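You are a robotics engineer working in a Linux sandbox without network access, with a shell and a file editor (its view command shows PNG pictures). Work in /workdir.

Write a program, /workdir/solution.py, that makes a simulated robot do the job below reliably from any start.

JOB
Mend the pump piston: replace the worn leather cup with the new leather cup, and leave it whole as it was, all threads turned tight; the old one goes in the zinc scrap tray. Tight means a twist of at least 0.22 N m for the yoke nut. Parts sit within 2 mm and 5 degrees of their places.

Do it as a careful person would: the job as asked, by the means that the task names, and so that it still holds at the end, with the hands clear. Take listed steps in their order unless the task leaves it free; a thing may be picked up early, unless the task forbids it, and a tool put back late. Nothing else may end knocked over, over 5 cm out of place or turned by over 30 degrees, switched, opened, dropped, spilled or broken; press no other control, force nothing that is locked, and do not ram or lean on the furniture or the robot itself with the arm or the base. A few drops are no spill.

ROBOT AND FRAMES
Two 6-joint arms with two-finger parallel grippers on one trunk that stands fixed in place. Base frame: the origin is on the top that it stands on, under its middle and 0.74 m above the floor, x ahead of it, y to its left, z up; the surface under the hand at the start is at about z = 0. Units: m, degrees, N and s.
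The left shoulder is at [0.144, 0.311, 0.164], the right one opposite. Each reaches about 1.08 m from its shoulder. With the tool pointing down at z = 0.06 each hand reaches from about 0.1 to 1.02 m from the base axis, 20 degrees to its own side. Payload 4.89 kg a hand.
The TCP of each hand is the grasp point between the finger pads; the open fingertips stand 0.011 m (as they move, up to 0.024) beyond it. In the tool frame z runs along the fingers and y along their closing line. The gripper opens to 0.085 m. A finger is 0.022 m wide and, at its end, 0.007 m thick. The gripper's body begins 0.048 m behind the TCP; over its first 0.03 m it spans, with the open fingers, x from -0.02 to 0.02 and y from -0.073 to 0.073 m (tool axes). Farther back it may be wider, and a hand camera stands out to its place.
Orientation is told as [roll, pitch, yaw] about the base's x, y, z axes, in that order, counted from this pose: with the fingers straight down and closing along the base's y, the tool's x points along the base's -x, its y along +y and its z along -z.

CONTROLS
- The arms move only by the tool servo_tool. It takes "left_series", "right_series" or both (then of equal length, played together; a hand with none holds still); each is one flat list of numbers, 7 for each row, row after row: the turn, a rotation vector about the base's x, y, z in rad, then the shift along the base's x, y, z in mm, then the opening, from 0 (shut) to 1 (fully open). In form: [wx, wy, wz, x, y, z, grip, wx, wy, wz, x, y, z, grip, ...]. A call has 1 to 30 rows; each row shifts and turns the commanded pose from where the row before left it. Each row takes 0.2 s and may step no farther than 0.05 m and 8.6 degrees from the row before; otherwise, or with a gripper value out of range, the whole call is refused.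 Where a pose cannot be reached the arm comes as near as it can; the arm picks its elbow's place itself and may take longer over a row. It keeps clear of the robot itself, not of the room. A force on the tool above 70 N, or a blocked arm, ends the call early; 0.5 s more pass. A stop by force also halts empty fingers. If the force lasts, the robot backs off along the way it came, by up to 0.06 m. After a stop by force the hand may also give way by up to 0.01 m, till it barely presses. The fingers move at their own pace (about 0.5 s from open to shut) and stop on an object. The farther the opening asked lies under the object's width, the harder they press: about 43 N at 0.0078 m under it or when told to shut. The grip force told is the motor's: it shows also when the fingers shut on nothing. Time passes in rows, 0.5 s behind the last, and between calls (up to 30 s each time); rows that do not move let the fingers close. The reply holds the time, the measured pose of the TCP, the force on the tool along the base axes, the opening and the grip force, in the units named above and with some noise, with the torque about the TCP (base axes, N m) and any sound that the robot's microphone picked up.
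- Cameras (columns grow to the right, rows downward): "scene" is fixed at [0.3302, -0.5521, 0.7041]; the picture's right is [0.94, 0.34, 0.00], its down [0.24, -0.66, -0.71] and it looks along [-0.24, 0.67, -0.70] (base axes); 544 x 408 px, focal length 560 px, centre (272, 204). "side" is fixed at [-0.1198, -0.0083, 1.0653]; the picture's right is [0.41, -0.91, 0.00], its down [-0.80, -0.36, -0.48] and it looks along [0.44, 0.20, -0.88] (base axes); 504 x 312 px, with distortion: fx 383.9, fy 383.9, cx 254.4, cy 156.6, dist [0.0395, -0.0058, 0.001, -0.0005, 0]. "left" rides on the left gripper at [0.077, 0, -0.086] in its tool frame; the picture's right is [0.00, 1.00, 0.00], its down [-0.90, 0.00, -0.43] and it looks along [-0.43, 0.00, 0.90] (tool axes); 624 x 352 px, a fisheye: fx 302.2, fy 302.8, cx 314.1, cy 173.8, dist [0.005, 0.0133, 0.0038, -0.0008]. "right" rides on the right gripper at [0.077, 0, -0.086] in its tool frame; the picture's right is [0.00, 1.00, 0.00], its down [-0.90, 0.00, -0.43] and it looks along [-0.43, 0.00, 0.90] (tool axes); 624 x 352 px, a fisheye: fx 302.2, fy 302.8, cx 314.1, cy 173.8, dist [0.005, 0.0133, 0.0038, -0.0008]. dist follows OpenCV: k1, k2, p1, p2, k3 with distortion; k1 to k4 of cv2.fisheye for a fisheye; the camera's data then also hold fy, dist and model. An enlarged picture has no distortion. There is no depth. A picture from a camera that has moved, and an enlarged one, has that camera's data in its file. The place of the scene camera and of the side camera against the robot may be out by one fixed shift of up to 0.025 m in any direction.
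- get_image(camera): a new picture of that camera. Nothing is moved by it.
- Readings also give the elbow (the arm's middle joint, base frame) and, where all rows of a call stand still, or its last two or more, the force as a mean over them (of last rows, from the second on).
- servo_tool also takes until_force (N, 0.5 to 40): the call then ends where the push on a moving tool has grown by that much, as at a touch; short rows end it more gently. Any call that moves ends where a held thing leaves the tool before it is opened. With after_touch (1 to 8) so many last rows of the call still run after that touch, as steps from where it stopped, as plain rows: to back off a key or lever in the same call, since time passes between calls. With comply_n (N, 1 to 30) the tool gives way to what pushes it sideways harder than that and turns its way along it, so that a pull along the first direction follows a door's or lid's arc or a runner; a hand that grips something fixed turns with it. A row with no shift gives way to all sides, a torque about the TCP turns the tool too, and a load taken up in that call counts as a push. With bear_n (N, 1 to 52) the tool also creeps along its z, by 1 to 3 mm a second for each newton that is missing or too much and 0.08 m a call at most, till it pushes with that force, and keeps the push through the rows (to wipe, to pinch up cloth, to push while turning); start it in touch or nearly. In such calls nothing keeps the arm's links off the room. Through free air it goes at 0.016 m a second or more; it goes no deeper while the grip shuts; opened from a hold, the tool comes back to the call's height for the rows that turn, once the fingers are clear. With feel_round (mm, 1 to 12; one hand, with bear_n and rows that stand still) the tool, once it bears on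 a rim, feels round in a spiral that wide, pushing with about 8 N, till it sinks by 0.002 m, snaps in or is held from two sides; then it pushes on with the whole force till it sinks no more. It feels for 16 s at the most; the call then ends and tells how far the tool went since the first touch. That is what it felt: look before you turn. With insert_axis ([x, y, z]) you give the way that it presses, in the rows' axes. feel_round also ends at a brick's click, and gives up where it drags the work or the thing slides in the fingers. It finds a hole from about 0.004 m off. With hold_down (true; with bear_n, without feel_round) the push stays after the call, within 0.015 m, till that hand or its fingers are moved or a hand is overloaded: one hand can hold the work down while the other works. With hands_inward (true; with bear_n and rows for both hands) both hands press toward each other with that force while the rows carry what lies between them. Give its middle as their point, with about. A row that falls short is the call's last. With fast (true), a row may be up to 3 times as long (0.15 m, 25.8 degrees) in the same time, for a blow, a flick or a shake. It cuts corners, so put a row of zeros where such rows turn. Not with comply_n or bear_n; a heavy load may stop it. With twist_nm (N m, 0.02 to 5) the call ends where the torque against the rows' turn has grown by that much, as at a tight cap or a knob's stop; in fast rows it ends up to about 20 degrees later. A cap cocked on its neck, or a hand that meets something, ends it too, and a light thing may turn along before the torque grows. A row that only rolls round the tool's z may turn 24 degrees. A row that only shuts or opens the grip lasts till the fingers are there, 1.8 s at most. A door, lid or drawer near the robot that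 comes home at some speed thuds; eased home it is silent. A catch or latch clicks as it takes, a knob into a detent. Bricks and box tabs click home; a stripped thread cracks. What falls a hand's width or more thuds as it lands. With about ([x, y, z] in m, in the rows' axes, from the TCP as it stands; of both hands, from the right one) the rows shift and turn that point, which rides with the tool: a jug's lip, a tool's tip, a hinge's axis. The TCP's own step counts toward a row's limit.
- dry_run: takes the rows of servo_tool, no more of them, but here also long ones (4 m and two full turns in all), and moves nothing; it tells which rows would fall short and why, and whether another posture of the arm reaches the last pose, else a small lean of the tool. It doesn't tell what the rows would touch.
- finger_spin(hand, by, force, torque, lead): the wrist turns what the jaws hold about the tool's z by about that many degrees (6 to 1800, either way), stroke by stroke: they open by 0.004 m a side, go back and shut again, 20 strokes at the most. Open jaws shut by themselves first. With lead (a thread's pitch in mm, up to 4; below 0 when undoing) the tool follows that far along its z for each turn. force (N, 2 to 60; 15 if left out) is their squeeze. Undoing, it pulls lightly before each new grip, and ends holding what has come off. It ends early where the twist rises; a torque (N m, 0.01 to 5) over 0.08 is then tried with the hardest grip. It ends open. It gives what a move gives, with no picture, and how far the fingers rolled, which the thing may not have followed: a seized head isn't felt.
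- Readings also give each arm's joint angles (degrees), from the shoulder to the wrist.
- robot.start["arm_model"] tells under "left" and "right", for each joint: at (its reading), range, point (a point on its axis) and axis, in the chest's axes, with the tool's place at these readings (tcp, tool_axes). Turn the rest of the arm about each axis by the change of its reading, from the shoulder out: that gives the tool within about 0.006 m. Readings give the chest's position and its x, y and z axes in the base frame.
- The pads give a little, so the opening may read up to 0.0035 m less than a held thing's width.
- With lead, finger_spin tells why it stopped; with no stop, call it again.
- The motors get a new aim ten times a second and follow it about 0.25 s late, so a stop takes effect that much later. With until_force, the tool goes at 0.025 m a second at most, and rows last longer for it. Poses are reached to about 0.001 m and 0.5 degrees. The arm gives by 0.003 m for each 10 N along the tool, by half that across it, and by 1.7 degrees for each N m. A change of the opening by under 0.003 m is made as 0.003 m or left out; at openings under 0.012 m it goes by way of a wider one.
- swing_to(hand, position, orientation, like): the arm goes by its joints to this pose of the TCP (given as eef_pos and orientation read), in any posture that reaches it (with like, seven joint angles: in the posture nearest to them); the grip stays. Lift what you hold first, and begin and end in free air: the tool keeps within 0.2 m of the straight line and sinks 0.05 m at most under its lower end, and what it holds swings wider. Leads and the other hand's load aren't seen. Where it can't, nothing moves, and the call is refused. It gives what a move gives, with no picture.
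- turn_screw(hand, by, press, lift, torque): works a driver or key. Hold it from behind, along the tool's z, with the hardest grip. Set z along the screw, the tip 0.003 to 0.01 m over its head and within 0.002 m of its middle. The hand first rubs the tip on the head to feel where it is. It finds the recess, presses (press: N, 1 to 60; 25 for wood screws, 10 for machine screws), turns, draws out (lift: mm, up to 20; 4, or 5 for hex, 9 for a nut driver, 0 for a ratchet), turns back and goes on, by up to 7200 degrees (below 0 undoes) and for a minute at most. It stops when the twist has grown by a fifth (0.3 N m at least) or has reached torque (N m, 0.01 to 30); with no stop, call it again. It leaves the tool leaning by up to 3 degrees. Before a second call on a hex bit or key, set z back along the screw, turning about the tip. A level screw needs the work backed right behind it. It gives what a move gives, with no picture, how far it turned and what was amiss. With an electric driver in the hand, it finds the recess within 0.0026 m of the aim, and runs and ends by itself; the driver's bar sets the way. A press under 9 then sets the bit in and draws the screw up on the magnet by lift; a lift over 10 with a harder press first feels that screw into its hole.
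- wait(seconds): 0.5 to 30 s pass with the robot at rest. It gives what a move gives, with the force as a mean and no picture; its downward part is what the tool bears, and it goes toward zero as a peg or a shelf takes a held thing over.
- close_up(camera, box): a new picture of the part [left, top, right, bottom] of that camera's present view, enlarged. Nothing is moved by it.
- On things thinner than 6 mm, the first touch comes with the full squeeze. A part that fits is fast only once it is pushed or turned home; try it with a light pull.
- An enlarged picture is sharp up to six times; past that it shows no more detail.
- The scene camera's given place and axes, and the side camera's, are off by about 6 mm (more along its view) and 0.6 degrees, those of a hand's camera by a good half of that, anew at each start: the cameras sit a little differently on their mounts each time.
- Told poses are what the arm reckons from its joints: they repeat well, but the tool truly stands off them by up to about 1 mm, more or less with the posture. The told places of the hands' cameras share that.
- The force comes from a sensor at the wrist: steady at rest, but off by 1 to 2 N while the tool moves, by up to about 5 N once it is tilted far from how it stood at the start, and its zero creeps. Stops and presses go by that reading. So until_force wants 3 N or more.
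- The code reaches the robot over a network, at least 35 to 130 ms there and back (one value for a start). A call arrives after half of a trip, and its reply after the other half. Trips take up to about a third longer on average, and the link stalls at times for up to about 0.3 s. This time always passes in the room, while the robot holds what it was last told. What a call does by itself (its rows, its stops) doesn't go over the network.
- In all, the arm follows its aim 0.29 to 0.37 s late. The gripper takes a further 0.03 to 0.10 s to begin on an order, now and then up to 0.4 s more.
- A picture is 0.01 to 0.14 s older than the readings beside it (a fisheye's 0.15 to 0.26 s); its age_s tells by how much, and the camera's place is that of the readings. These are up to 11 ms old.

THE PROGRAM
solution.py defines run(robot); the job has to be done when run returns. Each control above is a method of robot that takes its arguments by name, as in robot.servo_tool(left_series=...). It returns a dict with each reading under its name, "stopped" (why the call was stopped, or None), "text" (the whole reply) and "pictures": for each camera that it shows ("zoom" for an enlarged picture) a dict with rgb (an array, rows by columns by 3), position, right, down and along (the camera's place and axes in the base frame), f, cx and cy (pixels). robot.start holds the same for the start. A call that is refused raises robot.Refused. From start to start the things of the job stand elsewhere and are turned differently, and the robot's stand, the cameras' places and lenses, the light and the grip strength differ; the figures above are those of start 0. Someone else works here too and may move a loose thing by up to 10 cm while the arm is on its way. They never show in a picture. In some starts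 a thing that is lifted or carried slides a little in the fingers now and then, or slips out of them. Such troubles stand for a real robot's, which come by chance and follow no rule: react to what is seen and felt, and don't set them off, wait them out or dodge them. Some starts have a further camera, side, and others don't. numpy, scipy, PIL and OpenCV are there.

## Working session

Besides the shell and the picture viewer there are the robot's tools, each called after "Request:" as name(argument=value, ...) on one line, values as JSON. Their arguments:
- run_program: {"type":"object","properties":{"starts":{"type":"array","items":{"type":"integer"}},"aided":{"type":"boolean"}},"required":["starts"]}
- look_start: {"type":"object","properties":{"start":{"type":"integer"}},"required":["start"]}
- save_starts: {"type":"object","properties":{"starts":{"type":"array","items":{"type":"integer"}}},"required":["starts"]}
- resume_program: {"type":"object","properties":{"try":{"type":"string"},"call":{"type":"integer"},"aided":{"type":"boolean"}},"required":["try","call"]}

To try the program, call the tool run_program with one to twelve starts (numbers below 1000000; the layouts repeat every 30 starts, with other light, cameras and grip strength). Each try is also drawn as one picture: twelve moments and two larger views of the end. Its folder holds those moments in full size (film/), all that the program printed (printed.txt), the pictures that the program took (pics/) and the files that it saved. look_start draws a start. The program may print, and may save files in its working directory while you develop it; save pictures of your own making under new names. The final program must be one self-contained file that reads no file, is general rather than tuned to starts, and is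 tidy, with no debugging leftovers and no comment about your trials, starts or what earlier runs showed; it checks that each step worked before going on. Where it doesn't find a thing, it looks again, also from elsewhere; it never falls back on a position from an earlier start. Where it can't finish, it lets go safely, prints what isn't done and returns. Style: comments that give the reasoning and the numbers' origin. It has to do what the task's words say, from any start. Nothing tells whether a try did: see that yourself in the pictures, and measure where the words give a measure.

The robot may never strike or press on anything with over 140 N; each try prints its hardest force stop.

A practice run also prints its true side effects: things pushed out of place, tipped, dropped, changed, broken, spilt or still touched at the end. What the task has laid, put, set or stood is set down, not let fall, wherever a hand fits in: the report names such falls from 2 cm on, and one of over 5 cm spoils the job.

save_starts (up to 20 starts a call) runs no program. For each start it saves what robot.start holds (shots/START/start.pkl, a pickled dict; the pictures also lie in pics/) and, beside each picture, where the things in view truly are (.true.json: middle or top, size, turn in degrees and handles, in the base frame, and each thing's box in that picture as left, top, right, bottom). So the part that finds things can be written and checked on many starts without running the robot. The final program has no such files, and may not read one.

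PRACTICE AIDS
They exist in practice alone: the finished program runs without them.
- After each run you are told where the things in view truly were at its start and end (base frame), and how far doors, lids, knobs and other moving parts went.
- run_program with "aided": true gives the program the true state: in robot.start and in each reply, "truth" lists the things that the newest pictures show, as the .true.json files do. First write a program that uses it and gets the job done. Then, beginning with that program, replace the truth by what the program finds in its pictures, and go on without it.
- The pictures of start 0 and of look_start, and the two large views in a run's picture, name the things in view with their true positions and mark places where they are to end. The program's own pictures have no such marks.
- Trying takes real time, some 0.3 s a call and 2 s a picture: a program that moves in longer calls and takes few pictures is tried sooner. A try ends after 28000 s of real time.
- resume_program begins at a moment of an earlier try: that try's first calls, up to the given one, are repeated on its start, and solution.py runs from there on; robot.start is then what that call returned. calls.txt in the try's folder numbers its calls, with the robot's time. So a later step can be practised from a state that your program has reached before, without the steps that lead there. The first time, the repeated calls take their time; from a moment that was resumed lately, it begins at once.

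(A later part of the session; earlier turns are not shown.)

```bash
cd /workdir; cat src/f_job.py
```

```text
# ---------------------------------------------------------------------------------------------
# Looking, reaching and carrying
# ---------------------------------------------------------------------------------------------

# Places from which a hand camera sees the working patch; leaning the hand by 25 degrees would
# point the camera straight down. From each, fingers and tall things hide another part of the bench.
OUTLOOKS = [place(xy, HIGH, pitch=pitch) for xy, pitch in (
    ((0.3, 0.05), 20), ((0.3, -0.1), 32), ((0.3, 0.13), 32), ((0.44, 0), 15), ((0.22, 0), 15))]

GENTLY = {"until_force": 4, "step": 3 * MM}  # just over the force sensor's drift in motion

# How far the hand may lean about its closing line to stand a fallen part up again. Toward the
# camera's side (below 0) the camera would come too near the bench beyond that.
LEANS = np.arange(-40, 81, 10)


def askew(part, axes):
    """The angle by which a part is off its right way up. The worn cup may lie either way."""
    tilt = Pose(None, axes).tilt
    return min(tilt, 180 - tilt) if part is WORN else tilt


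def extent(part, pose, grasp):
    """From where to where a part reaches along the closing line of a hand at the pose grasp."""
    along = (grasp.inverse() @ pose).apply(part.shape.points)[:, 1]
    return along.min(), along.max()


def grasps(part, pose):
    """The poses of the hand in which the fingers could close on a part that lies at this pose."""
    standing = pose.tilt < 35
    found = [pose @ upright((0, 0), part.grip, yaw)  # along its axis, as it goes onto the piston
             for yaw in range(0, 360, 90 if part.period else 20) if standing]
    bearing = np.degrees(np.arctan2(pose.axes[1, 2], pose.axes[0, 2]))
    for yaw, lean in product(range(0, 360, 15), LEANS):  # from all sides, 11 mm up the pads
        grasp = Pose(pose.apply(part.waist * UP), turn(0, lean, bearing + yaw))
        if not standing or (grasp.inverse() @ pose).tilt > 15:
            found.append(grasp @ upright((0, np.mean(extent(part, pose, grasp))), 0.011))
    # Where the fingertips would touch the bench, the hand stays back along its own axis.
    tips = np.array([(x, y, -TIP) for x in (-0.011, 0.011) for y in (-0.03, 0.03)])
    return [grasp @ upright((0, 0), max(MM - grasp.apply(tips)[:, 2].min(), 0) / grasp.axes[2, 2])
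            for grasp in found]


def awkwardness(part, pose, grasp):
    """Best is a grasp that needs no second one, then one that lets the part be stood up."""
    held = grasp.axes.T @ pose.axes
    remaining = min(askew(part, turn(pitch=lean) @ held) for lean in LEANS)
    # Unless the pads close across its axis, or from end to end of a metal part, it will swivel.
    along = abs(held[1, 2])
    swivel = along if part in (WORN, NEW) else min(along, np.hypot(*held[1, :2]))
    off_lugs = part.period and abs(held[1, 1]) < 0.7
    return (2 * (askew(part, held) > 12) + remaining / 40 + 4 * swivel + grasp.tilt / 100
            + 0.1 * off_lugs)


class Workplace:
    """Both hands, what is known of the things, and the means to find and to carry them."""

    def __init__(self, robot):
        self.robot = robot
        self.hand, self.idle = Hand(robot, "right"), Hand(robot, "left")
        self.stack = [WORN, RING, NUT]  # the parts on the piston, from the bottom up
        self.piston = None              # its pose; the yaw is that of the nut
        self.where = {}                 # the poses of the loose things, as last seen
        self.bare = np.zeros(Overhead.SIZE[::-1], bool)  # what has been seen to be bare bench
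        self.scout = None               # the hand that saw it so,
        self.earlier = {}               # and its pictures, by outlook
        self.tour = deque(enumerate(OUTLOOKS))
        self.blocked = []               # places at which the hand has met something
        self.held = None                # the part in the fingers,
        self.grasp = None               # and its pose in the hand's frame

    # Moving

    def feel(self, *way, **options):
        """A move of the working hand that may end at a touch; tells whether it did."""
        stop = self.hand.move(*way, **options)
        if self.held and not self.hand.holding:
            part, self.held = self.held, None
            raise Setback(f"the {part.name} has left the fingers")
        return bool(stop)

    def go(self, *way, **options):
        """A move that ought to meet nothing."""
        if self.feel(*way, **options):
            self.blocked.append(self.hand.aim)
            raise Setback("the hand was stopped on its way")

    def travel(self, end):
        self.go(*self.hand.way_to(end), pause=2)  # a picture is up to 0.26 s old: stand still first

    def come_back(self):
        """Bring the hand over the piston, from where all the longer ways begin."""
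        if self.piston:
            hub = self.over_piston(self.hand.aim[5])
            if np.linalg.norm((hub - self.hand.aim)[:3]) > 0.05 and self.hand.reaches(hub):
                self.travel(hub)

    def over_piston(self, yaw):
        axis = self.piston.p if self.hand.axis is None else self.hand.axis
        heading = self.hand.heading(axis)
        return place(axis, TRAVEL, np.clip(yaw, heading - 100, heading + 100))

    def use(self, hand):
        """Make this the working hand, with the other arm parked."""
        if hand is not self.hand:
            self.come_back()
            self.go(*self.hand.way_round(PARKED))
            self.hand, self.idle = hand, self.hand
            self.go(*hand.way_round(30))

    def hands_for(self, *points):
        """The hands to ask. An arm is cramped within 0.25 m of its foot, so there it comes last."""
        return sorted([self.hand, self.idle],
                      key=lambda hand: min(apart(point, hand.foot) for point in points) < 0.25)

    def arrange(self, hands, options, room):
        """Ask the hands in turn for one of the options (cost, pose of the hand, opening): first
        for a good one with room for later corrections, then for any that will do."""
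        for (margin, leeway), hand in product(((1.5, 6 * MM), (6, 2 * MM)), hands):
            self.use(hand)
            if hand.axis is None:
                self.calibrate()
            if hand.aim[2] > TRAVEL + 0.05:
                self.come_back()
            where = self.choose(options, room, margin, leeway)
            if where is not None:
                return where
        raise OutOfReach("no arm reaches the place")

    def choose(self, options, room, margin, leeway):
        """The place of the cheapest option in reach, if that is within a margin of the best."""
        shifts = leeway * np.r_[np.eye(6)[:2], -np.eye(6)[:2]]
        hand, ranked, refused = self.hand, [], []
        for cost, pose, opening in options:
            where = hand.place_of(pose)
            if abs(where[5] - hand.heading(where)) < WRIST_RANGE:
                cost += hand.crowding(pose, opening, room) + abs(where[5] - hand.aim[5]) / 3000
                ranked.append((cost + sum(alike(where, met, 50) for met in self.blocked), where))
        ranked.sort(key=lambda item: item[0])
        for cost, where in ranked:
            if cost >= ranked[0][0] + margin:
                break
            if not any(alike(where, other, 5 + len(refused) / 4) for other in refused):
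                if all(hand.reaches(where + shift) for shift in shifts):
                    return where
                refused.append(where)
        return None

    def solids(self, without=None):
        """The job's own things as (shape, pose)."""
        loose = [(thing.shape, pose) for thing, pose in self.where.items() if thing is not without]
        return [(VICE, upright(self.piston.p)), (piston(self.stack).shape, self.piston)] + loose

    def room(self):
        return Room(self.bare, [(POST, ORIGIN)] + self.solids())

    # Looking

    def judge(self, view, thing, fit, sure=SURE):
        """The pose of a fit, or None if that isn't the thing."""
        support, pose = fit
        if support < sure or (isinstance(thing, Part) and not has_colour(view, thing, pose)):
            return None
        # Before its calibration a camera's height may be out by over 1 cm.
        on_bench = self.hand.axis is None or abs(pose.p[2]) < 2.5 * MM or thing is TRAY
        return upright(pose.p, 0, pose.yaw) if on_bench and pose.tilt < 4 else pose

    def look(self, thing, guess, radius=12 * MM):
        """The thing's pose from an enlarged picture, or None if it isn't near the guess."""
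        view = self.hand.picture(guess.apply(thing.shape.middle), thing.shape.radius + radius)
        depth = 15 * MM if self.hand.axis is None else 5 * MM
        return self.judge(view, thing, match(view, thing, guess, radius, depth))

    def look_for_fallen(self, part, point):
        """The pose of a part that has fallen to this point, or None."""
        view = self.hand.picture(point, part.shape.radius + 0.028)
        fit = match_fallen(view, part, point)
        # Since something has appeared here, less support than usual will do for a plain pose.
        pose = self.judge(view, part, fit, SURE - 0.08)
        if fit.support < 0.7 and self.room().at(point[None])[0] < part.shape.radius:
            propped = match_fallen(view, part, point, STUD_TOP)
            gap = self.room().at(propped.pose.apply(part.shape.points)).min()
            if propped.support > fit.support + 0.05 and gap < 0.015:
                pose = self.judge(view, part, propped) or pose
        return pose

    def outlooks(self):
        """Go to each outlook in turn; yields its number and the picture taken there."""
        if self.hand.aim[2] < HIGH - 0.05:
            self.come_back()
        if not self.held:
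            self.use(self.scout or self.hand)
            self.hand.opening = WIDE_OPEN
        for number, outlook in self.tour:
            if self.hand.reaches(outlook):
                self.travel(outlook)
                yield number, Overhead(self.hand.picture())

    def map_bench(self):
        """Note which of the bench is bare, and keep the pictures to compare later ones with."""
        self.scout = self.hand
        for number, overhead in self.outlooks():
            if not self.earlier:  # what was found before the calibration is a little off
                self.where = {thing: self.look(thing, pose, 0.02) or pose
                              for thing, pose in self.where.items()}
            self.earlier[number] = overhead
            self.bare |= overhead.bare | overhead.near(self.solids(), 12 * MM)  # with shadows

    def sightings(self, thing):
        """Look for a thing in one likely place after the other; yields what each look finds."""
        may_have_fallen = isinstance(thing, Part) and self.earlier
        for number, overhead in self.outlooks():
            for guess in overhead.guesses(thing)[:3]:
                yield self.look(thing, guess)
            if may_have_fallen and number in self.earlier:
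                # A part on its side is easily taken for something else. So it only counts where
                # there was room for it, and where most of what it covers looks new.
                known = self.solids(TRAY)[2:] + [(piston([WORN, RING, NUT]).shape, self.piston)]
                new = overhead.change(self.earlier[number]) * self.bare
                new[overhead.near(known, 3 * MM)] = 0
                for point in islice(overhead.peaks(new, 0.015, 0.25), 5):
                    pose = self.look_for_fallen(thing, point)
                    if pose and np.mean(new[overhead.covered(thing.shape, pose)] > 0) > 0.55:
                        yield pose
        for side in (-60, 60) if may_have_fallen else ():  # it may hang askew on the piston
            self.travel(self.over_piston(self.hand.heading(self.piston.p) + side))
            yield self.look_for_fallen(thing, self.piston.p + STUD_TOP * UP)

    def find(self, thing):
        pose = next(filter(None, self.sightings(thing)), None)
        if pose is None:
            raise OutOfReach(f"the {thing.name} is not to be seen")
        return pose

    def calibrate(self):
        """Learn how the camera sits on this hand, and where the piston's axis is.

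        An error in the camera's place turns with the hand while the piston stays, so pictures
        from three sides and two heights tell the one from the other.
        """
        hand, whole, views, fits = self.hand, piston(self.stack), [], []
        hand.opening = WIDE_OPEN
        for z, yaw in ((0.21, 90), (TRAVEL, 90), (TRAVEL, 0), (TRAVEL, -90), (0.21, -90)):
            self.travel(place(self.piston.p, z, hand.heading(self.piston.p) + yaw))
            views.append(hand.picture(self.piston.apply(whole.shape.middle), 0.06))
            fits.append(match(views[-1], whole, self.piston, 25 * MM, 15 * MM))
        weights = np.repeat([fit.support ** 4 for fit in fits], 3)
        equations = np.concatenate([np.c_[np.eye(3)[:, :2], -view.told.axes] for view in views])
        seen = np.concatenate([fit.pose.p for fit in fits])
        x = np.linalg.lstsq(equations * weights[:, None], seen * weights, rcond=None)[0]
        for view in views:
            view.mount = Pose(x[2:], np.eye(3))
        guess = upright(x, 0, max(fits, key=lambda fit: fit.support).pose.yaw)
        support, pose = refine(views, whole.shape, guess,
                               (3, 3, 0.2, 0, 0, 3 if whole.period else 0), (3, 0.4))
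        if support < SURE:
            raise Setback("the pictures of the piston do not agree")
        self.piston = upright(pose.p, 0, pose.yaw)
        hand.mount, hand.axis = views[0].mount, self.piston.p

    def on_piston(self, part):
        """The pose of a part that sits squarely on the piston, at any height; else None."""
        seat = upright(self.hand.axis, part.seat, self.piston.yaw)
        view = self.hand.picture(seat.apply(part.shape.middle + 0.01 * UP), part.shape.radius + 0.015)
        support, pose = best_fit(view, part.shape, part.turns(seat), np.outer(range(30), MM * UP), MM,
                                 (0.3, 0.3, 3, 2, 2, 5 if part.period else 0), part.period)
        square = apart(pose.p, seat.p) < 2 * MM and pose.tilt < 6
        return pose if support > SURE and square else None

    def look_in_hand(self):
        """Measure the grasp anew, as the part may have slid or swung. Tells whether it was seen."""
        hand, part, shape, grasp = self.hand, self.held, self.held.shape, self.grasp
        if not part.period:  # a round part's y may as well be the closing line
            spin = np.degrees(np.arctan2(-grasp.axes[1, 0], grasp.axes[1, 1]))
            grasp = grasp @ upright((0, 0), 0, spin)
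        if part in (WORN, NEW):  # the leather is pressed oval
            shape = Shape(CUP * [1, min(hand.read("opening") / part.width, 1), 1])
        middle = grasp.apply(shape.middle)
        view = hand.picture(hand.pose.apply(middle), shape.radius + 0.012)
        swung = [hand.pose @ Pose(middle, turn(pitch=pitch))
                 @ Pose(grasp.p - middle, grasp.axes @ turn(yaw=spin))
                 for pitch in range(-30, 31, 5) for spin in ((-10, 0, 10) if part.period else (0,))]
        across, _, up = hand.pose.axes.T
        support, pose = best_fit(view, shape, swung, grid(12 * MM, MM, across, up), MM,
                                 (3, 3, 3, 3, 3, 3), part.period)
        if support > 0.55:  # the fingers hide some of the edges
            self.grasp = hand.pose.inverse() @ pose
        return support > 0.55

    # Carrying

    def close_on(self, part, pose):
        """Grip the part that lies between the fingers at this pose."""
        self.hand.fingers(part.squeeze)
        self.hand.send(self.hand.still(3))  # leather takes a moment to settle between the pads
        if not self.hand.holding:
            raise Setback(f"the fingers have not closed on the {part.name}")
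        grasp = self.hand.pose.inverse() @ pose
        centring = grasp.apply(part.shape.middle) * [0, 1, 0]
        self.held, self.grasp = part, Pose(grasp.p - centring, grasp.axes)

    def let_go(self):
        self.held = None
        self.hand.fingers(self.hand.read("opening") + 0.013)

    def pick_up(self, part, bound_for):
        """Take a loose part, if possible with a hand that has room where it is bound for."""
        pose = self.where.pop(part)

        def opening(grasp):
            return np.ptp(extent(part, pose, grasp)) + 0.015

        options = [(awkwardness(part, pose, grasp), grasp, opening(grasp))
                   for grasp in grasps(part, pose)]
        where = self.arrange(self.hands_for(pose.p, bound_for), options, self.room())
        hand = self.hand
        hand.opening = opening(frame(where))
        self.travel(changed(where, dz=0.065))
        # It may have been moved meanwhile: look from above, and again with the fingers round it.
        for guard in ({"until_force": 6}, GENTLY):
            pose, spot = self.look(part, pose, 15 * MM), pose.apply(part.shape.middle)
            if pose is None:
                pose = self.look_for_fallen(part, spot)
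                if pose:
                    self.where[part] = pose
                else:  # it may have been mistaken for something else: look from elsewhere first
                    self.tour.rotate(-1)
                raise Setback(f"the {part.name} does not lie as it was last seen")
            grasp = max(grasps(part, pose), key=lambda g: np.sum(g.axes * frame(where).axes))
            self.go(hand.place_of(grasp, where[5]), pause=2, **guard)
        self.close_on(part, pose)
        self.go(changed(hand.aim, dz=0.04), until_force=20)

    def set_down(self, where, spot):
        """Lay the held part on a spot, with the hand turned as at this place, and let go.
        Returns the pose in which the part is then seen, or None if it has toppled."""
        hand, part = self.hand, self.held
        self.travel(changed(where, dz=0.045))
        self.look_in_hand()
        axes = frame(where).axes @ self.grasp.axes
        if Pose(None, axes).tilt < 8:
            axes = turn(yaw=Pose(None, axes).yaw)
        end = hand.place_of(part.shape.resting(axes, spot) @ self.grasp.inverse(), where[5])
        if not self.feel(changed(end, dz=7 * MM), until_force=5):
            self.feel(changed(end, dz=-8 * MM), **GENTLY)
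        elif hand.aim[2] > end[2] + 12 * MM:
            self.blocked.append(hand.aim)
            raise Setback(f"something is in the way of the {part.name}")
        pose = hand.pose @ self.grasp
        self.let_go()
        self.go(changed(hand.aim, dz=0.06), step=0.02, pause=2)
        if pose.tilt < 45:  # it rocks down onto its foot
            pose = upright(pose.p, spot[2], pose.yaw)
        return self.look(part, pose, 15 * MM)

    def put_aside(self):
        """Set the held part on a bare spot near the piston, as nearly upright as the hand can."""
        part, room, opening = self.held, self.room(), self.hand.read("opening") + 0.013
        # A good spot is near the piston, has room for the fingers, and is not by an arm's foot.
        spots = self.piston.p + grid(0.3, 0.02)
        feet = np.min([np.linalg.norm((spots - hand.foot)[:, :2], axis=1)
                       for hand in (self.hand, self.idle)], axis=0)
        costs = (np.linalg.norm(spots - self.piston.p, axis=1) / 0.5
                 - np.minimum(room.at(spots), 0.065) / 0.04 - np.minimum(feet, 0.3) / 0.15)
        best = min(LEANS, key=lambda lean: askew(part, turn(pitch=lean) @ self.grasp.axes))
        options = []
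        for lean, yaw in product(LEANS[(LEANS * best >= 0) & (np.abs(LEANS) <= abs(best))],
                                 range(0, 360, 30)):
            axes = turn(0, lean, yaw) @ self.grasp.axes
            tilt = askew(part, axes)
            pose = part.shape.resting(axes, np.zeros(3)) @ self.grasp.inverse()
            for i in np.argsort(costs)[:100]:
                cost = costs[i] + abs(lean) / 100 + min(tilt, part.tipping) / 25
                if tilt > part.tipping:  # it will lie again: leave room to take it the other way
                    again = Pose(pose.p + spots[i], turn(0, -40 * np.sign(best), yaw))
                    cost += 3 + 2 * (tilt > 125) + min(self.hand.crowding(again, opening, room), 3)
                options.append((cost, Pose(pose.p + spots[i], pose.axes), opening))
        where = self.arrange([self.hand], options, room)
        spot = (frame(where) @ self.grasp).apply(part.shape.middle) * [1, 1, 0]
        try:
            pose = self.set_down(where, spot)
        except Setback:
            if self.held:  # whatever it met there, the next try is to go elsewhere
                row, column = np.rint(3 * room.cells(spot[None])[0, :2]).astype(int)
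                self.bare[row - 15:row + 15, column - 15:column + 15] = False
            raise
        if pose:
            self.where[part] = pose

    def track_down(self, part):
        """Find a part that has gone astray: it may have fallen onto the piston or the bench."""
        if part is self.held or part in self.stack or part in self.where:
            return
        if apart(self.hand.aim, self.piston.p) < 0.1 and all(part.seat > p.seat for p in self.stack):
            self.hand.opening = WIDE_OPEN
            self.travel(self.over_piston(self.hand.aim[5]))
            pose = self.on_piston(part)
            if pose:
                self.stack.append(part)
                self.piston = upright(self.piston.p, 0, pose.yaw)
                return
        self.where[part] = self.find(part)

    def fetch(self, part):
        """Get a loose part squarely into the fingers, standing it up first if it has fallen."""
        for _ in range(5):  # from upside down it takes two moves, from a tight spot one more
            self.pick_up(part, self.piston.p)
            if self.grasp.tilt < 12:
                return
            self.put_aside()
            if part not in self.where:
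                self.where[part] = self.find(part)
        raise Setback(f"the {part.name} could not be stood up")
```

```bash
cd /workdir; cat src/e_hand.py; cat dev/wrap.py dev/epi.py dev/x.py
```

```text
# ---------------------------------------------------------------------------------------------
# The hands
# ---------------------------------------------------------------------------------------------

WIDE_OPEN = 0.085
WRIST_OFFSET = 0.127  # the tool stands this far inward of the arm's plane (from arm_model)
WRIST_RANGE = 160     # of the last joint's 175 degrees either way
HIGH = 0.38           # a TCP height like those at the start, over everything on the bench
TRAVEL = 0.165        # a TCP height at which fingers and load pass over the piston
TIP = 0.021           # how far the half-open fingertips stand beyond the TCP
PARKED = 130          # the idle arm's heading: its bulky shoulder then points away from the bench


def place(xy, z, yaw=0.0, pitch=0.0):
    """A place of the tool: x, y, z, roll, pitch, yaw. Yaw counts on past 180, as the wrist does."""
    return np.array([xy[0], xy[1], z, 0.0, pitch, yaw])


def changed(where, dz=0.0, dyaw=0.0, z=None):
    return where + [0, 0, dz if z is None else z - where[2], 0, 0, dyaw]


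def alike(a, b, angle):
    """Whether two places lie over much the same spot and differ by less than this angle."""
    return apart(a, b) < 0.05 and np.abs(a - b)[3:].max() < angle


def frame(where):
    """The hand's frame at a place: at the TCP, y along the closing line, z toward the wrist."""
    return Pose(where[:3], turn(*where[3:]))


def rows_between(start, end, opening, step, angle):
    """Rows of servo_tool from one place to another, none longer than step and angle."""
    change = end - start
    count = int(np.ceil(max(np.linalg.norm(change[:3]) / step, np.abs(change[3:]).sum() / angle, 1)))
    turns = Rotation.from_euler("xyz", np.linspace(start, end, count + 1)[:, 3:], degrees=True)
    return [[*spin, *(change[:3] / count / MM), min(opening / WIDE_OPEN, 1.0)]
            for spin in (turns[1:] * turns[:-1].inv()).as_rotvec()]


def flat(rows):
    return [float(value) for row in rows for value in row]


class Hand:
    """One arm with its gripper and camera."""

    def __init__(self, robot, side):
        self.robot, self.side, self.reply = robot, side, robot.start
        self.inward = 1 if side == "right" else -1
        self.foot = np.add(robot.start["arm_model"][side]["point"][0], robot.start["chest position"])
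        self.aim = self.measured
        self.opening = self.read("opening")
        self.lens = View(robot.start["pictures"][side], ORIGIN)
        self.lens_in_hand = self.pose.inverse() @ self.lens.told
        self.mount = ORIGIN
        self.axis = None  # the piston's axis as this arm reckons it; known once it is calibrated

    def read(self, name):
        return np.array(self.reply[f"{self.side}_{name}"], float)

    @property
    def measured(self):
        joints, (roll, pitch, yaw) = self.read("joint angles"), self.read("orientation")
        wound = self.inward * (joints[0] - joints[6])
        return np.r_[self.read("eef_pos"), roll, pitch, wound + wrap(yaw - wound)]

    @property
    def pose(self):
        return frame(self.measured)

    @property
    def holding(self):
        """Whether the fingers press on something: they are never asked to shut fully."""
        return self.read("finger_force") > 1

    def heading(self, xy):
        """The direction of the arm's plane with the tool over xy: the middle of its yaw range."""
        bearing = np.arctan2(xy[1] - self.foot[1], xy[0] - self.foot[0])
        aside = np.arcsin(min(WRIST_OFFSET / max(apart(xy, self.foot), MM), 1))
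        return np.degrees(bearing - self.inward * aside)

    def place_of(self, pose, near=None):
        """The place that gives the hand this frame, with the yaw nearest to near or mid-range."""
        roll, pitch, yaw = Rotation.from_matrix(pose.axes).as_euler("xyz", degrees=True)
        near = self.heading(pose.p) if near is None else near
        return np.r_[pose.p, roll, pitch, near + wrap(yaw - near)]

    def way_round(self, heading):
        """Up, and round the arm's foot to a heading toward the other arm's side. The arm is drawn
        up nearly straight, so that it needs no room over the bench or beside it."""
        return [changed(self.aim, z=max(HIGH, self.aim[2]))] + [
            place(self.foot + turn(yaw=yaw) @ [0.2, self.inward * WRIST_OFFSET, 0], 0.68, yaw)
            for yaw in np.linspace(self.heading(self.aim), self.inward * heading, 7)]

    def way_to(self, end, start=None):
        """Up, across and down to a place. A hand that leans far is carried across upright."""
        start = self.aim if start is None else start
        if apart(start, end) < 0.02 and np.abs(start - end)[3:].max() < 20:
            return [end]
        # Beyond the job's own things, which lie close round the piston, tall things may stand.
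        far = self.axis is not None and max(apart(start, self.axis), apart(end, self.axis)) > 0.3
        height = max(end[2], HIGH if far else TRAVEL)
        over = (changed(start, z=max(start[2], height)),
                changed(end, z=max(min(start[2], HIGH), height)))
        level = [place(p, p[2], p[5]) for p in over if frame(p).tilt > 22]
        return [over[0], *level, over[1], end]

    def crowding(self, pose, opening, room):
        """How tight the room is for the hand at this pose: 0 if it has 25 mm to spare all round,
        some 1 where it nearly touches a thing, and infinite where it must not go."""
        half = opening / 2 / MM
        # Balls (x, y, z, radius in mm) round fingertips, knuckles, gripper, camera and wrist.
        balls = np.array(
            [(x, side * (half + 4), z, 4) for x in (-7, 7) for side in (-1, 1) for z in (-13, -3)]
            + [(0, side * (half + 13), z, 14) for side in (-1, 1) for z in (14, 34)]
            + [(0, y, 68, 22) for y in (-52, -26, 0, 26, 52)]
            + [(-77, 0, 86, 25), (0, 0, 120, 42), (0, 0, 175, 45), (0, 0, 242, 62)]) * MM
        centres = pose.apply(balls[:, :3])
        # By arm_model the next joint lies 0.1 m from the wrist, square to the tool and along the
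        # arm's plane, and the forearm ends beside that.
        normal = turn(yaw=self.heading(centres[-1]))[:, 1]
        joint = centres[-1] + 0.1 * unit(np.cross(pose.axes[:, 2], normal))
        centres = np.vstack([centres, joint, joint - self.inward * WRIST_OFFSET * normal])
        radii = np.r_[balls[:, 3], 0.062, 0.062]
        spare, bulky = room.at(centres) - radii, radii > 0.024
        if (centres[:, 2] - radii)[bulky].min() < 0.01 or (pose.tilt > 15 and spare[bulky].min() < 0):
            return np.inf
        # Other things may stick out over their outline, like a spout: keep the wide parts away.
        overhang = np.maximum(1 - room.beside(centres[12:18]) / 0.12, 0) ** 2 @ [1, 0, 0, 0, 1, 2]
        return ((np.maximum(1 - spare / 0.025, 0) ** 2).sum() + overhang) / 4 + max(-spare.min(), 0) / MM

    def reaches(self, end):
        """Whether the arm could go to this place without meeting the robot itself."""
        way = [self.aim] + self.way_to(end)
        for step in (0.03, 0.05, 0.08, 0.15):  # as finely as the 30 rows of a call allow
            rows = [row for a, b in zip(way, way[1:])
                    for row in rows_between(a, b, self.opening, step, 500 * step)]
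            if len(rows) <= 30:
                break
        try:
            reply = self.robot.dry_run(**{f"{self.side}_series": flat(rows)})
        except self.robot.Refused:
            return False
        return "fall short" not in reply["text"]

    def still(self, count=1):
        return rows_between(self.aim, self.aim, self.opening, 1, 1) * count

    def send(self, rows, **feel):
        self.reply = self.robot.servo_tool(**{f"{self.side}_series": flat(rows)}, **feel)

    def play(self, rows, end, **feel):
        """Run rows that lead to the place end. Returns why they were stopped, or None."""
        for first in range(0, len(rows), 30):
            self.send(rows[first:first + 30], **feel)
            stop = self.reply["stopped"] or ("out of reach" in self.reply["text"] and "fell short")
            if stop:
                break
        error = self.measured - end
        if stop or "bear_n" in feel or "comply_n" in feel:
            self.aim = self.measured
        elif np.linalg.norm(error[:3]) > 8 * MM or np.abs(error[3:]).max() > 5:
            self.aim, stop = self.measured, "the arm fell short"
        else:
            # Rows count from the commanded pose, about which the readings scatter by 0.5 mm.
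            # They tell nothing of it while a force bends the arm aside.
            self.aim = end + 0.25 * error * (np.abs(self.read("force")).max() < 2.5)
        return stop

    def move(self, *way, step=0.035, angle=8.0, pause=0, **feel):
        """Straight moves from place to place, with pause still rows behind them."""
        rows = [row for a, b in zip((self.aim, *way), way)
                for row in rows_between(a, b, self.opening, step, angle)]
        return self.play(rows + self.still(pause), way[-1], **feel)

    def fingers(self, opening):
        self.opening = opening
        self.send(self.still())

    def spin(self, **arguments):
        """finger_spin, which ends with open fingers. Returns why it stopped, if it did."""
        self.reply = self.robot.finger_spin(hand=self.side, **arguments)
        self.aim, self.opening = self.measured, self.read("opening")
        return self.reply["stopped"] or ""

    def picture(self, point=None, radius=None):
        """The whole view, or an enlarged picture of a ball round a point."""
        if point is None:
            picture = self.robot.get_image(camera=self.side)["pictures"][self.side]
        else:
            self.lens.told, self.lens.mount = self.pose @ self.lens_in_hand, self.mount
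            half = np.clip(radius * self.lens.scale(point), 40, self.lens.size.min() / 2)
            middle = np.clip(self.lens.project(point), half, self.lens.size - half)
            box = [int(round(value)) for value in (*(middle - half), *(middle + half))]
            picture = self.robot.close_up(camera=self.side, box=box)["pictures"]["zoom"]
        view = View(picture, self.mount)
        # The camera's told place strays from the told TCP by 1 mm; moves go by the TCP's.
        view.told = self.pose @ self.lens_in_hand
        return view



# ======================= dev wrapper (logging only) =======================
import builtins, traceback, time as _time, pickle as _pk
def LOG(*a):
    with open('log.txt','a') as f: builtins.print(*a,file=f)
def print(*a):
    builtins.print(f'[{STATE["n"]} t={STATE["t"]}]',*a); LOG('PRINT',*a)
STATE={'n':0,'p':0,'t':0,'truth':{}}
def _fm(m): return f"{(m.p*1000).round(1).tolist()} {Rotation.from_matrix(m.axes).as_euler('xyz',degrees=True).round(1).tolist()}"
class Spy:
    def __init__(s,r): s.r=r; s.start=r.start; s.Refused=r.Refused
    def __getattr__(s,name):
        f=getattr(s.r,name)
        def call(**k):
            STATE['n']+=1
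            try: l=f(**k)
            except s.r.Refused as e: LOG(STATE['n'],name,'REFUSED',e); raise
            side=k.get('hand') or k.get('camera') or ('left' if 'left_series' in k else 'right')
            STATE['t']=l.get('time',STATE['t'])
            if name=='dry_run': LOG(STATE['n'],'dry',side,l['text'].replace('\n',' | ')[:150])
            elif name in('get_image','close_up'):
                LOG(STATE['n'],f"P{STATE['p']}",name,side,k.get('box','')); STATE['p']+=1
                for t in l.get('truth') or []:
                    v=(t.get('centre',t.get('top')),t.get('yaw'),t.get('tilt'))
                    if STATE['truth'].get(t['name'])!=v and t['name'] in('yoke nut','spreader ring','new leather cup','worn leather cup','scrap'):
                        STATE['truth'][t['name']]=v; LOG('      TRUE',t['name'],*v,t.get('foot_top_z',''))
            else:
                ser=np.reshape(k.get(side+'_series',[0]*7),(-1,7)); o={a:b for a,b in k.items() if 'series' not in a and a!='hand'}
                ex=[x[:140] for x in l['text'].split('\n') if not x.startswith(('left_','right_','chest','time','head','right joints','left joints'))]
                LOG(STATE['n'],name[:5],side[0],f"t={l['time']}",len(ser),ser[:,3:6].sum(0).round(1).tolist(),f"g{ser[-1,6]*85:.0f}",o or '','->',(np.array(l[side+'_eef_pos'])*1000).round(1).tolist(),l[side+'_orientation'],'F',l[side+'_force'],'T',l[side+'_wrist_torque'][2],round(l[side+'_opening']*1000,1),l[side+'_finger_force'],*ex)
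            return l
        return call
def _trace(obj,name,show):
    f=getattr(obj,name) if obj else globals()[name]
    def g(*a,**k):
        if show is None: LOG('##',name,*[getattr(x,'name','') for x in a[1:]])
        r=f(*a,**k)
        if show: LOG('   ',name,show(a,r))
        return r
    if obj: setattr(obj,name,g)
    else: globals()[name]=g
_trace(None,'best_fit',lambda a,r:f"{r.support:.2f} {_fm(r.pose)} tilt {r.pose.tilt:.0f} n{len(a[2])}")
_trace(Workplace,'calibrate',lambda a,r:f"axis {_fm(a[0].piston)} mount {_fm(a[0].hand.mount)}")
_trace(None,'has_colour',lambda a,r:f"{a[1].name} {r} {np.round(tint(np.median(a[0].rgb[a[0].covered(a[1].shape,a[2])],axis=0),np.median(a[0].rgb[~a[0].covered(a[1].shape,a[2])],axis=0)),2)}")
_trace(Workplace,'look_in_hand',lambda a,r:(r,_fm(a[0].grasp)))
_trace(Workplace,'choose',lambda a,r:None if r is None else (len(a[1]),(r*[1000,1000,1000,1,1,1]).round().tolist(),round(float(a[0].hand.crowding(frame(r),0.06,a[2])),2),a[3]))
for _c in (Workplace,Job):
    for _n in ('find','map_bench','calibrate','pick_up','set_down','put_aside','unscrew','lift_off','scrap_worn_cup','line_up','put_on','start_nut','screw_on','back_off','on_piston','fetch','track_down','check_tray','look_for_fallen'):
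        if _n in _c.__dict__: _trace(_c,_n,None)
_run=run
def run(robot):
    t=_time.process_time()
    try: _run(Spy(robot))
    except Exception: LOG(traceback.format_exc()); raise
    finally: builtins.print('cpu',round(_time.process_time()-t),'robot',STATE['t'])
_persist=Job.persist
def _p2(self,step,*a):
    d={k:v for k,v in self.__dict__.items() if k not in('robot','hand','idle','scout')}; d['scout']=self.scout and self.scout.side
    enc=lambda v:('O',cv2.imencode('.jpg',v.rgb.astype(np.uint8),[1,93])[1].tobytes(),v.bench) if hasattr(v,'bench') else ('T',v.name) if isinstance(v,Thing) else ('P',v.p,v.axes) if isinstance(v,Pose) else ('L',[enc(x) for x in v]) if isinstance(v,list) else ('D',[(enc(k),enc(x)) for k,x in v.items()]) if isinstance(v,dict) else ('V',v)
    d['hands']=[{k:v for k,v in h.__dict__.items() if k not in('robot','reply','lens')} for h in (self.hand,self.idle)]
    d={k:v for k,v in d.items() if not isinstance(v,View)}
    import zlib; open(f"state_{STATE['n']}.bin",'wb').write(zlib.compress(_pk.dumps((STATE.setdefault('step',0),STATE['n'],enc(d)))))
    STATE['step']+=1; LOG('#### STEP',step.__name__,'after call',STATE['n'])
    return _persist(self,step,*a)
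Job.persist=_p2

def loosen_test(self):
    h=self.hand; self.round_nut(-1); y0=self.piston.yaw
    self.turn_back(0.014,h.aim[5]); self.grip_nut(); ts=[]
    for i in range(16):
        self.turn_nut(0.8); ts.append(round(-float(h.read('wrist_torque')[2])*100))
    self.let_go(); self.nut_height(); print('loosen',ts,round(y0,1),round(self.piston.yaw,1))
_wd=Job.withdraw
def _wd2(self):
    if NUT in self.stack and NEW in self.stack:
        LOG('#### EPILOGUE'); loosen_test(self)
    _wd(self)
Job.withdraw=_wd2
def probe(j,d,n,up=0.0):
    h=j.hand; j.round_nut(0)
    if up: j.turn_back(up,h.aim[5])
    j.nut_height(); out=[f'start nut {j.piston.yaw:.1f} hand {h.measured[5]:.1f}']
    j.grip_nut()
    for i in range(n):
        if i: h.send([[0,0,np.radians(d),0,0,0,h.opening/WIDE_OPEN]]); h.aim=h.aim+[0,0,0,0,0,d]
        ts=[]
        for k in range(4): h.send(h.still(2)); ts.append(round(float(h.read('wrist_torque')[2])*100))
        p=j.on_piston(NUT)
        out.append(f'h{h.measured[5]:.1f} n{p.yaw if p else 0:.1f} {ts}')
    j.let_go(); h.send(h.still(2)); j.nut_height(); print(' | '.join(out),f'end {j.piston.yaw:.1f}')
def _run(robot):
    j=Job(robot)
    probe(j,-0.5,16,0.014)
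    probe(j,0.5,30,0.014)
    probe(j,-0.7,30,0.014)
```

```bash
cd /workdir; ls runs | tail -30; ls runs/038_start47 runs/038_start37 runs/038_start13 runs/038_start64; cat dev/resume.py; cat dev/sub.py; cat lg.sh lq.sh
```

```text
028_start62
029_start64
030_start64
031_start64
032_start64
033_start13
033_start16
033_start37
033_start47
033_start60
033_start64
034_start60
035_start60
036_start65
036_start66
036_start67
036_start68
036_start72
036_start77
036_start78
036_start90
037_start67
038_start13
038_start37
038_start47
038_start60
038_start64
038_start78
039_start47
040_start47
runs/038_start13:
calls.txt
film
film.png
log.txt
pics
printed.txt
solution.py
state_0.bin
state_159.bin
state_179.bin
state_323.bin
state_370.bin
state_390.bin
state_47.bin
state_519.bin

runs/038_start37:
calls.txt
film
film.png
log.txt
pics
printed.txt
solution.py
state_0.bin
state_120.bin
state_175.bin
state_228.bin
state_278.bin
state_354.bin
state_41.bin

runs/038_start47:
calls.txt
film
film.png
log.txt
pics
printed.txt
solution.py
state_0.bin
state_155.bin
state_178.bin
state_272.bin
state_321.bin
state_374.bin
state_45.bin
state_490.bin

runs/038_start64:
calls.txt
film
film.png
log.txt
pics
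printed.txt
solution.py
state_0.bin
state_120.bin
state_144.bin
state_212.bin
state_276.bin
state_41.bin
state_514.bin
state_623.bin
import sys,base64
# usage: resume.py run call > snippet
b=base64.b64encode(open(f'/workdir/runs/{sys.argv[1]}/state_{sys.argv[2]}.bin','rb').read()).decode()
print(f'''
import base64,zlib
_STEP,_N,_D=_pk.loads(zlib.decompress(base64.b64decode("{b}")))
_T={{t.name:t for t in (WORN,NEW,RING,NUT,TRAY)}}
import types
_dec=lambda v:types.SimpleNamespace(rgb=cv2.imdecode(np.frombuffer(v[1],np.uint8),1).astype(np.float32),bench=v[2]) if v[0]=='O' else _T[v[1]] if v[0]=='T' else Pose(v[1],v[2]) if v[0]=='P' else [_dec(x) for x in v[1]] if v[0]=='L' else {{_dec(k):_dec(x) for k,x in v[1]}} if v[0]=='D' else v[1]
_init=Job.__init__
def _i2(self,robot):
    _init(self,robot); d=_dec(_D); hs=d.pop('hands'); self.__dict__.update(d); STATE['n']=_N
    if hs[0]['side']=='left': self.hand,self.idle=self.idle,self.hand
    self.hand.__dict__.update(hs[0]); self.idle.__dict__.update(hs[1])
    if 'scout' in d: self.scout=[h for h in (self.hand,self.idle) if h.side==d['scout']][0]
    else: self.scout=sorted([h for h in (self.hand,self.idle) if h.earlier],key=lambda h:h.side)[-1]; self.earlier=self.scout.earlier
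Job.__init__=_i2
def _p3(self,step,*a):
    if STATE.setdefault('step',0)<_STEP: STATE['step']+=1; return
    return _p2(self,step,*a)
Job.persist=_p3
_si=Spy.__init__
def _s2(s,r):
    _si(s,r); s.start=dict(r.start); s.start['pictures']={{c:r.get_image(camera=c)['pictures'][c] for c in('left','right')}}
    s.start.setdefault('arm_model',{{'left':{{'point':[[0.06,0.42,0]]}},'right':{{'point':[[0.06,-0.42,0]]}}}})
Spy.__init__=_s2
_N+=2
''')
def rd(f): return open('/workdir/src/'+f).read()
def sub(f,a,b,n=1):
    s=rd(f); assert a in s,(f,a); open('/workdir/src/'+f,'w').write(s.replace(a,b,n))
def between(f,a,b,new):
    s=rd(f); i=s.index(a); j=s.index(b,i) if b else len(s); open('/workdir/src/'+f,'w').write(s[:i]+new+s[j:])
#!/bin/sh
# lg.sh run from to
awk -v a=$2 -v b=$3 '$1+0==$1 && $1!="" {n=$1} n>=a && n<=b' /workdir/runs/$1/log.txt | sed "s/servo //; s/stopped in row/STOP/; s/ (right hand)//; s/ (left hand)//; s/the force on the tool changed by as much as was asked.*/force/; s/{'until_force': \([0-9]*\)}/u\1/; s/, /,/g; s/close_up//; s/leather //" | cut -c1-${4:-190}
#!/bin/sh
/workdir/lg.sh $1 $2 $3 ${4:-150} | grep -v "dry \|has_colour\|best_fit 0\.[0-4]\| P[0-9]* \|## track\|## on_pis\|## back\|## fetch\|## surv\|## look_for" | sed 's/ F \[[^]]*\] T [^ ]*//; s/np.float64//; s/ t=[0-9.]* [0-9]* \[[^]]*\]//'
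```

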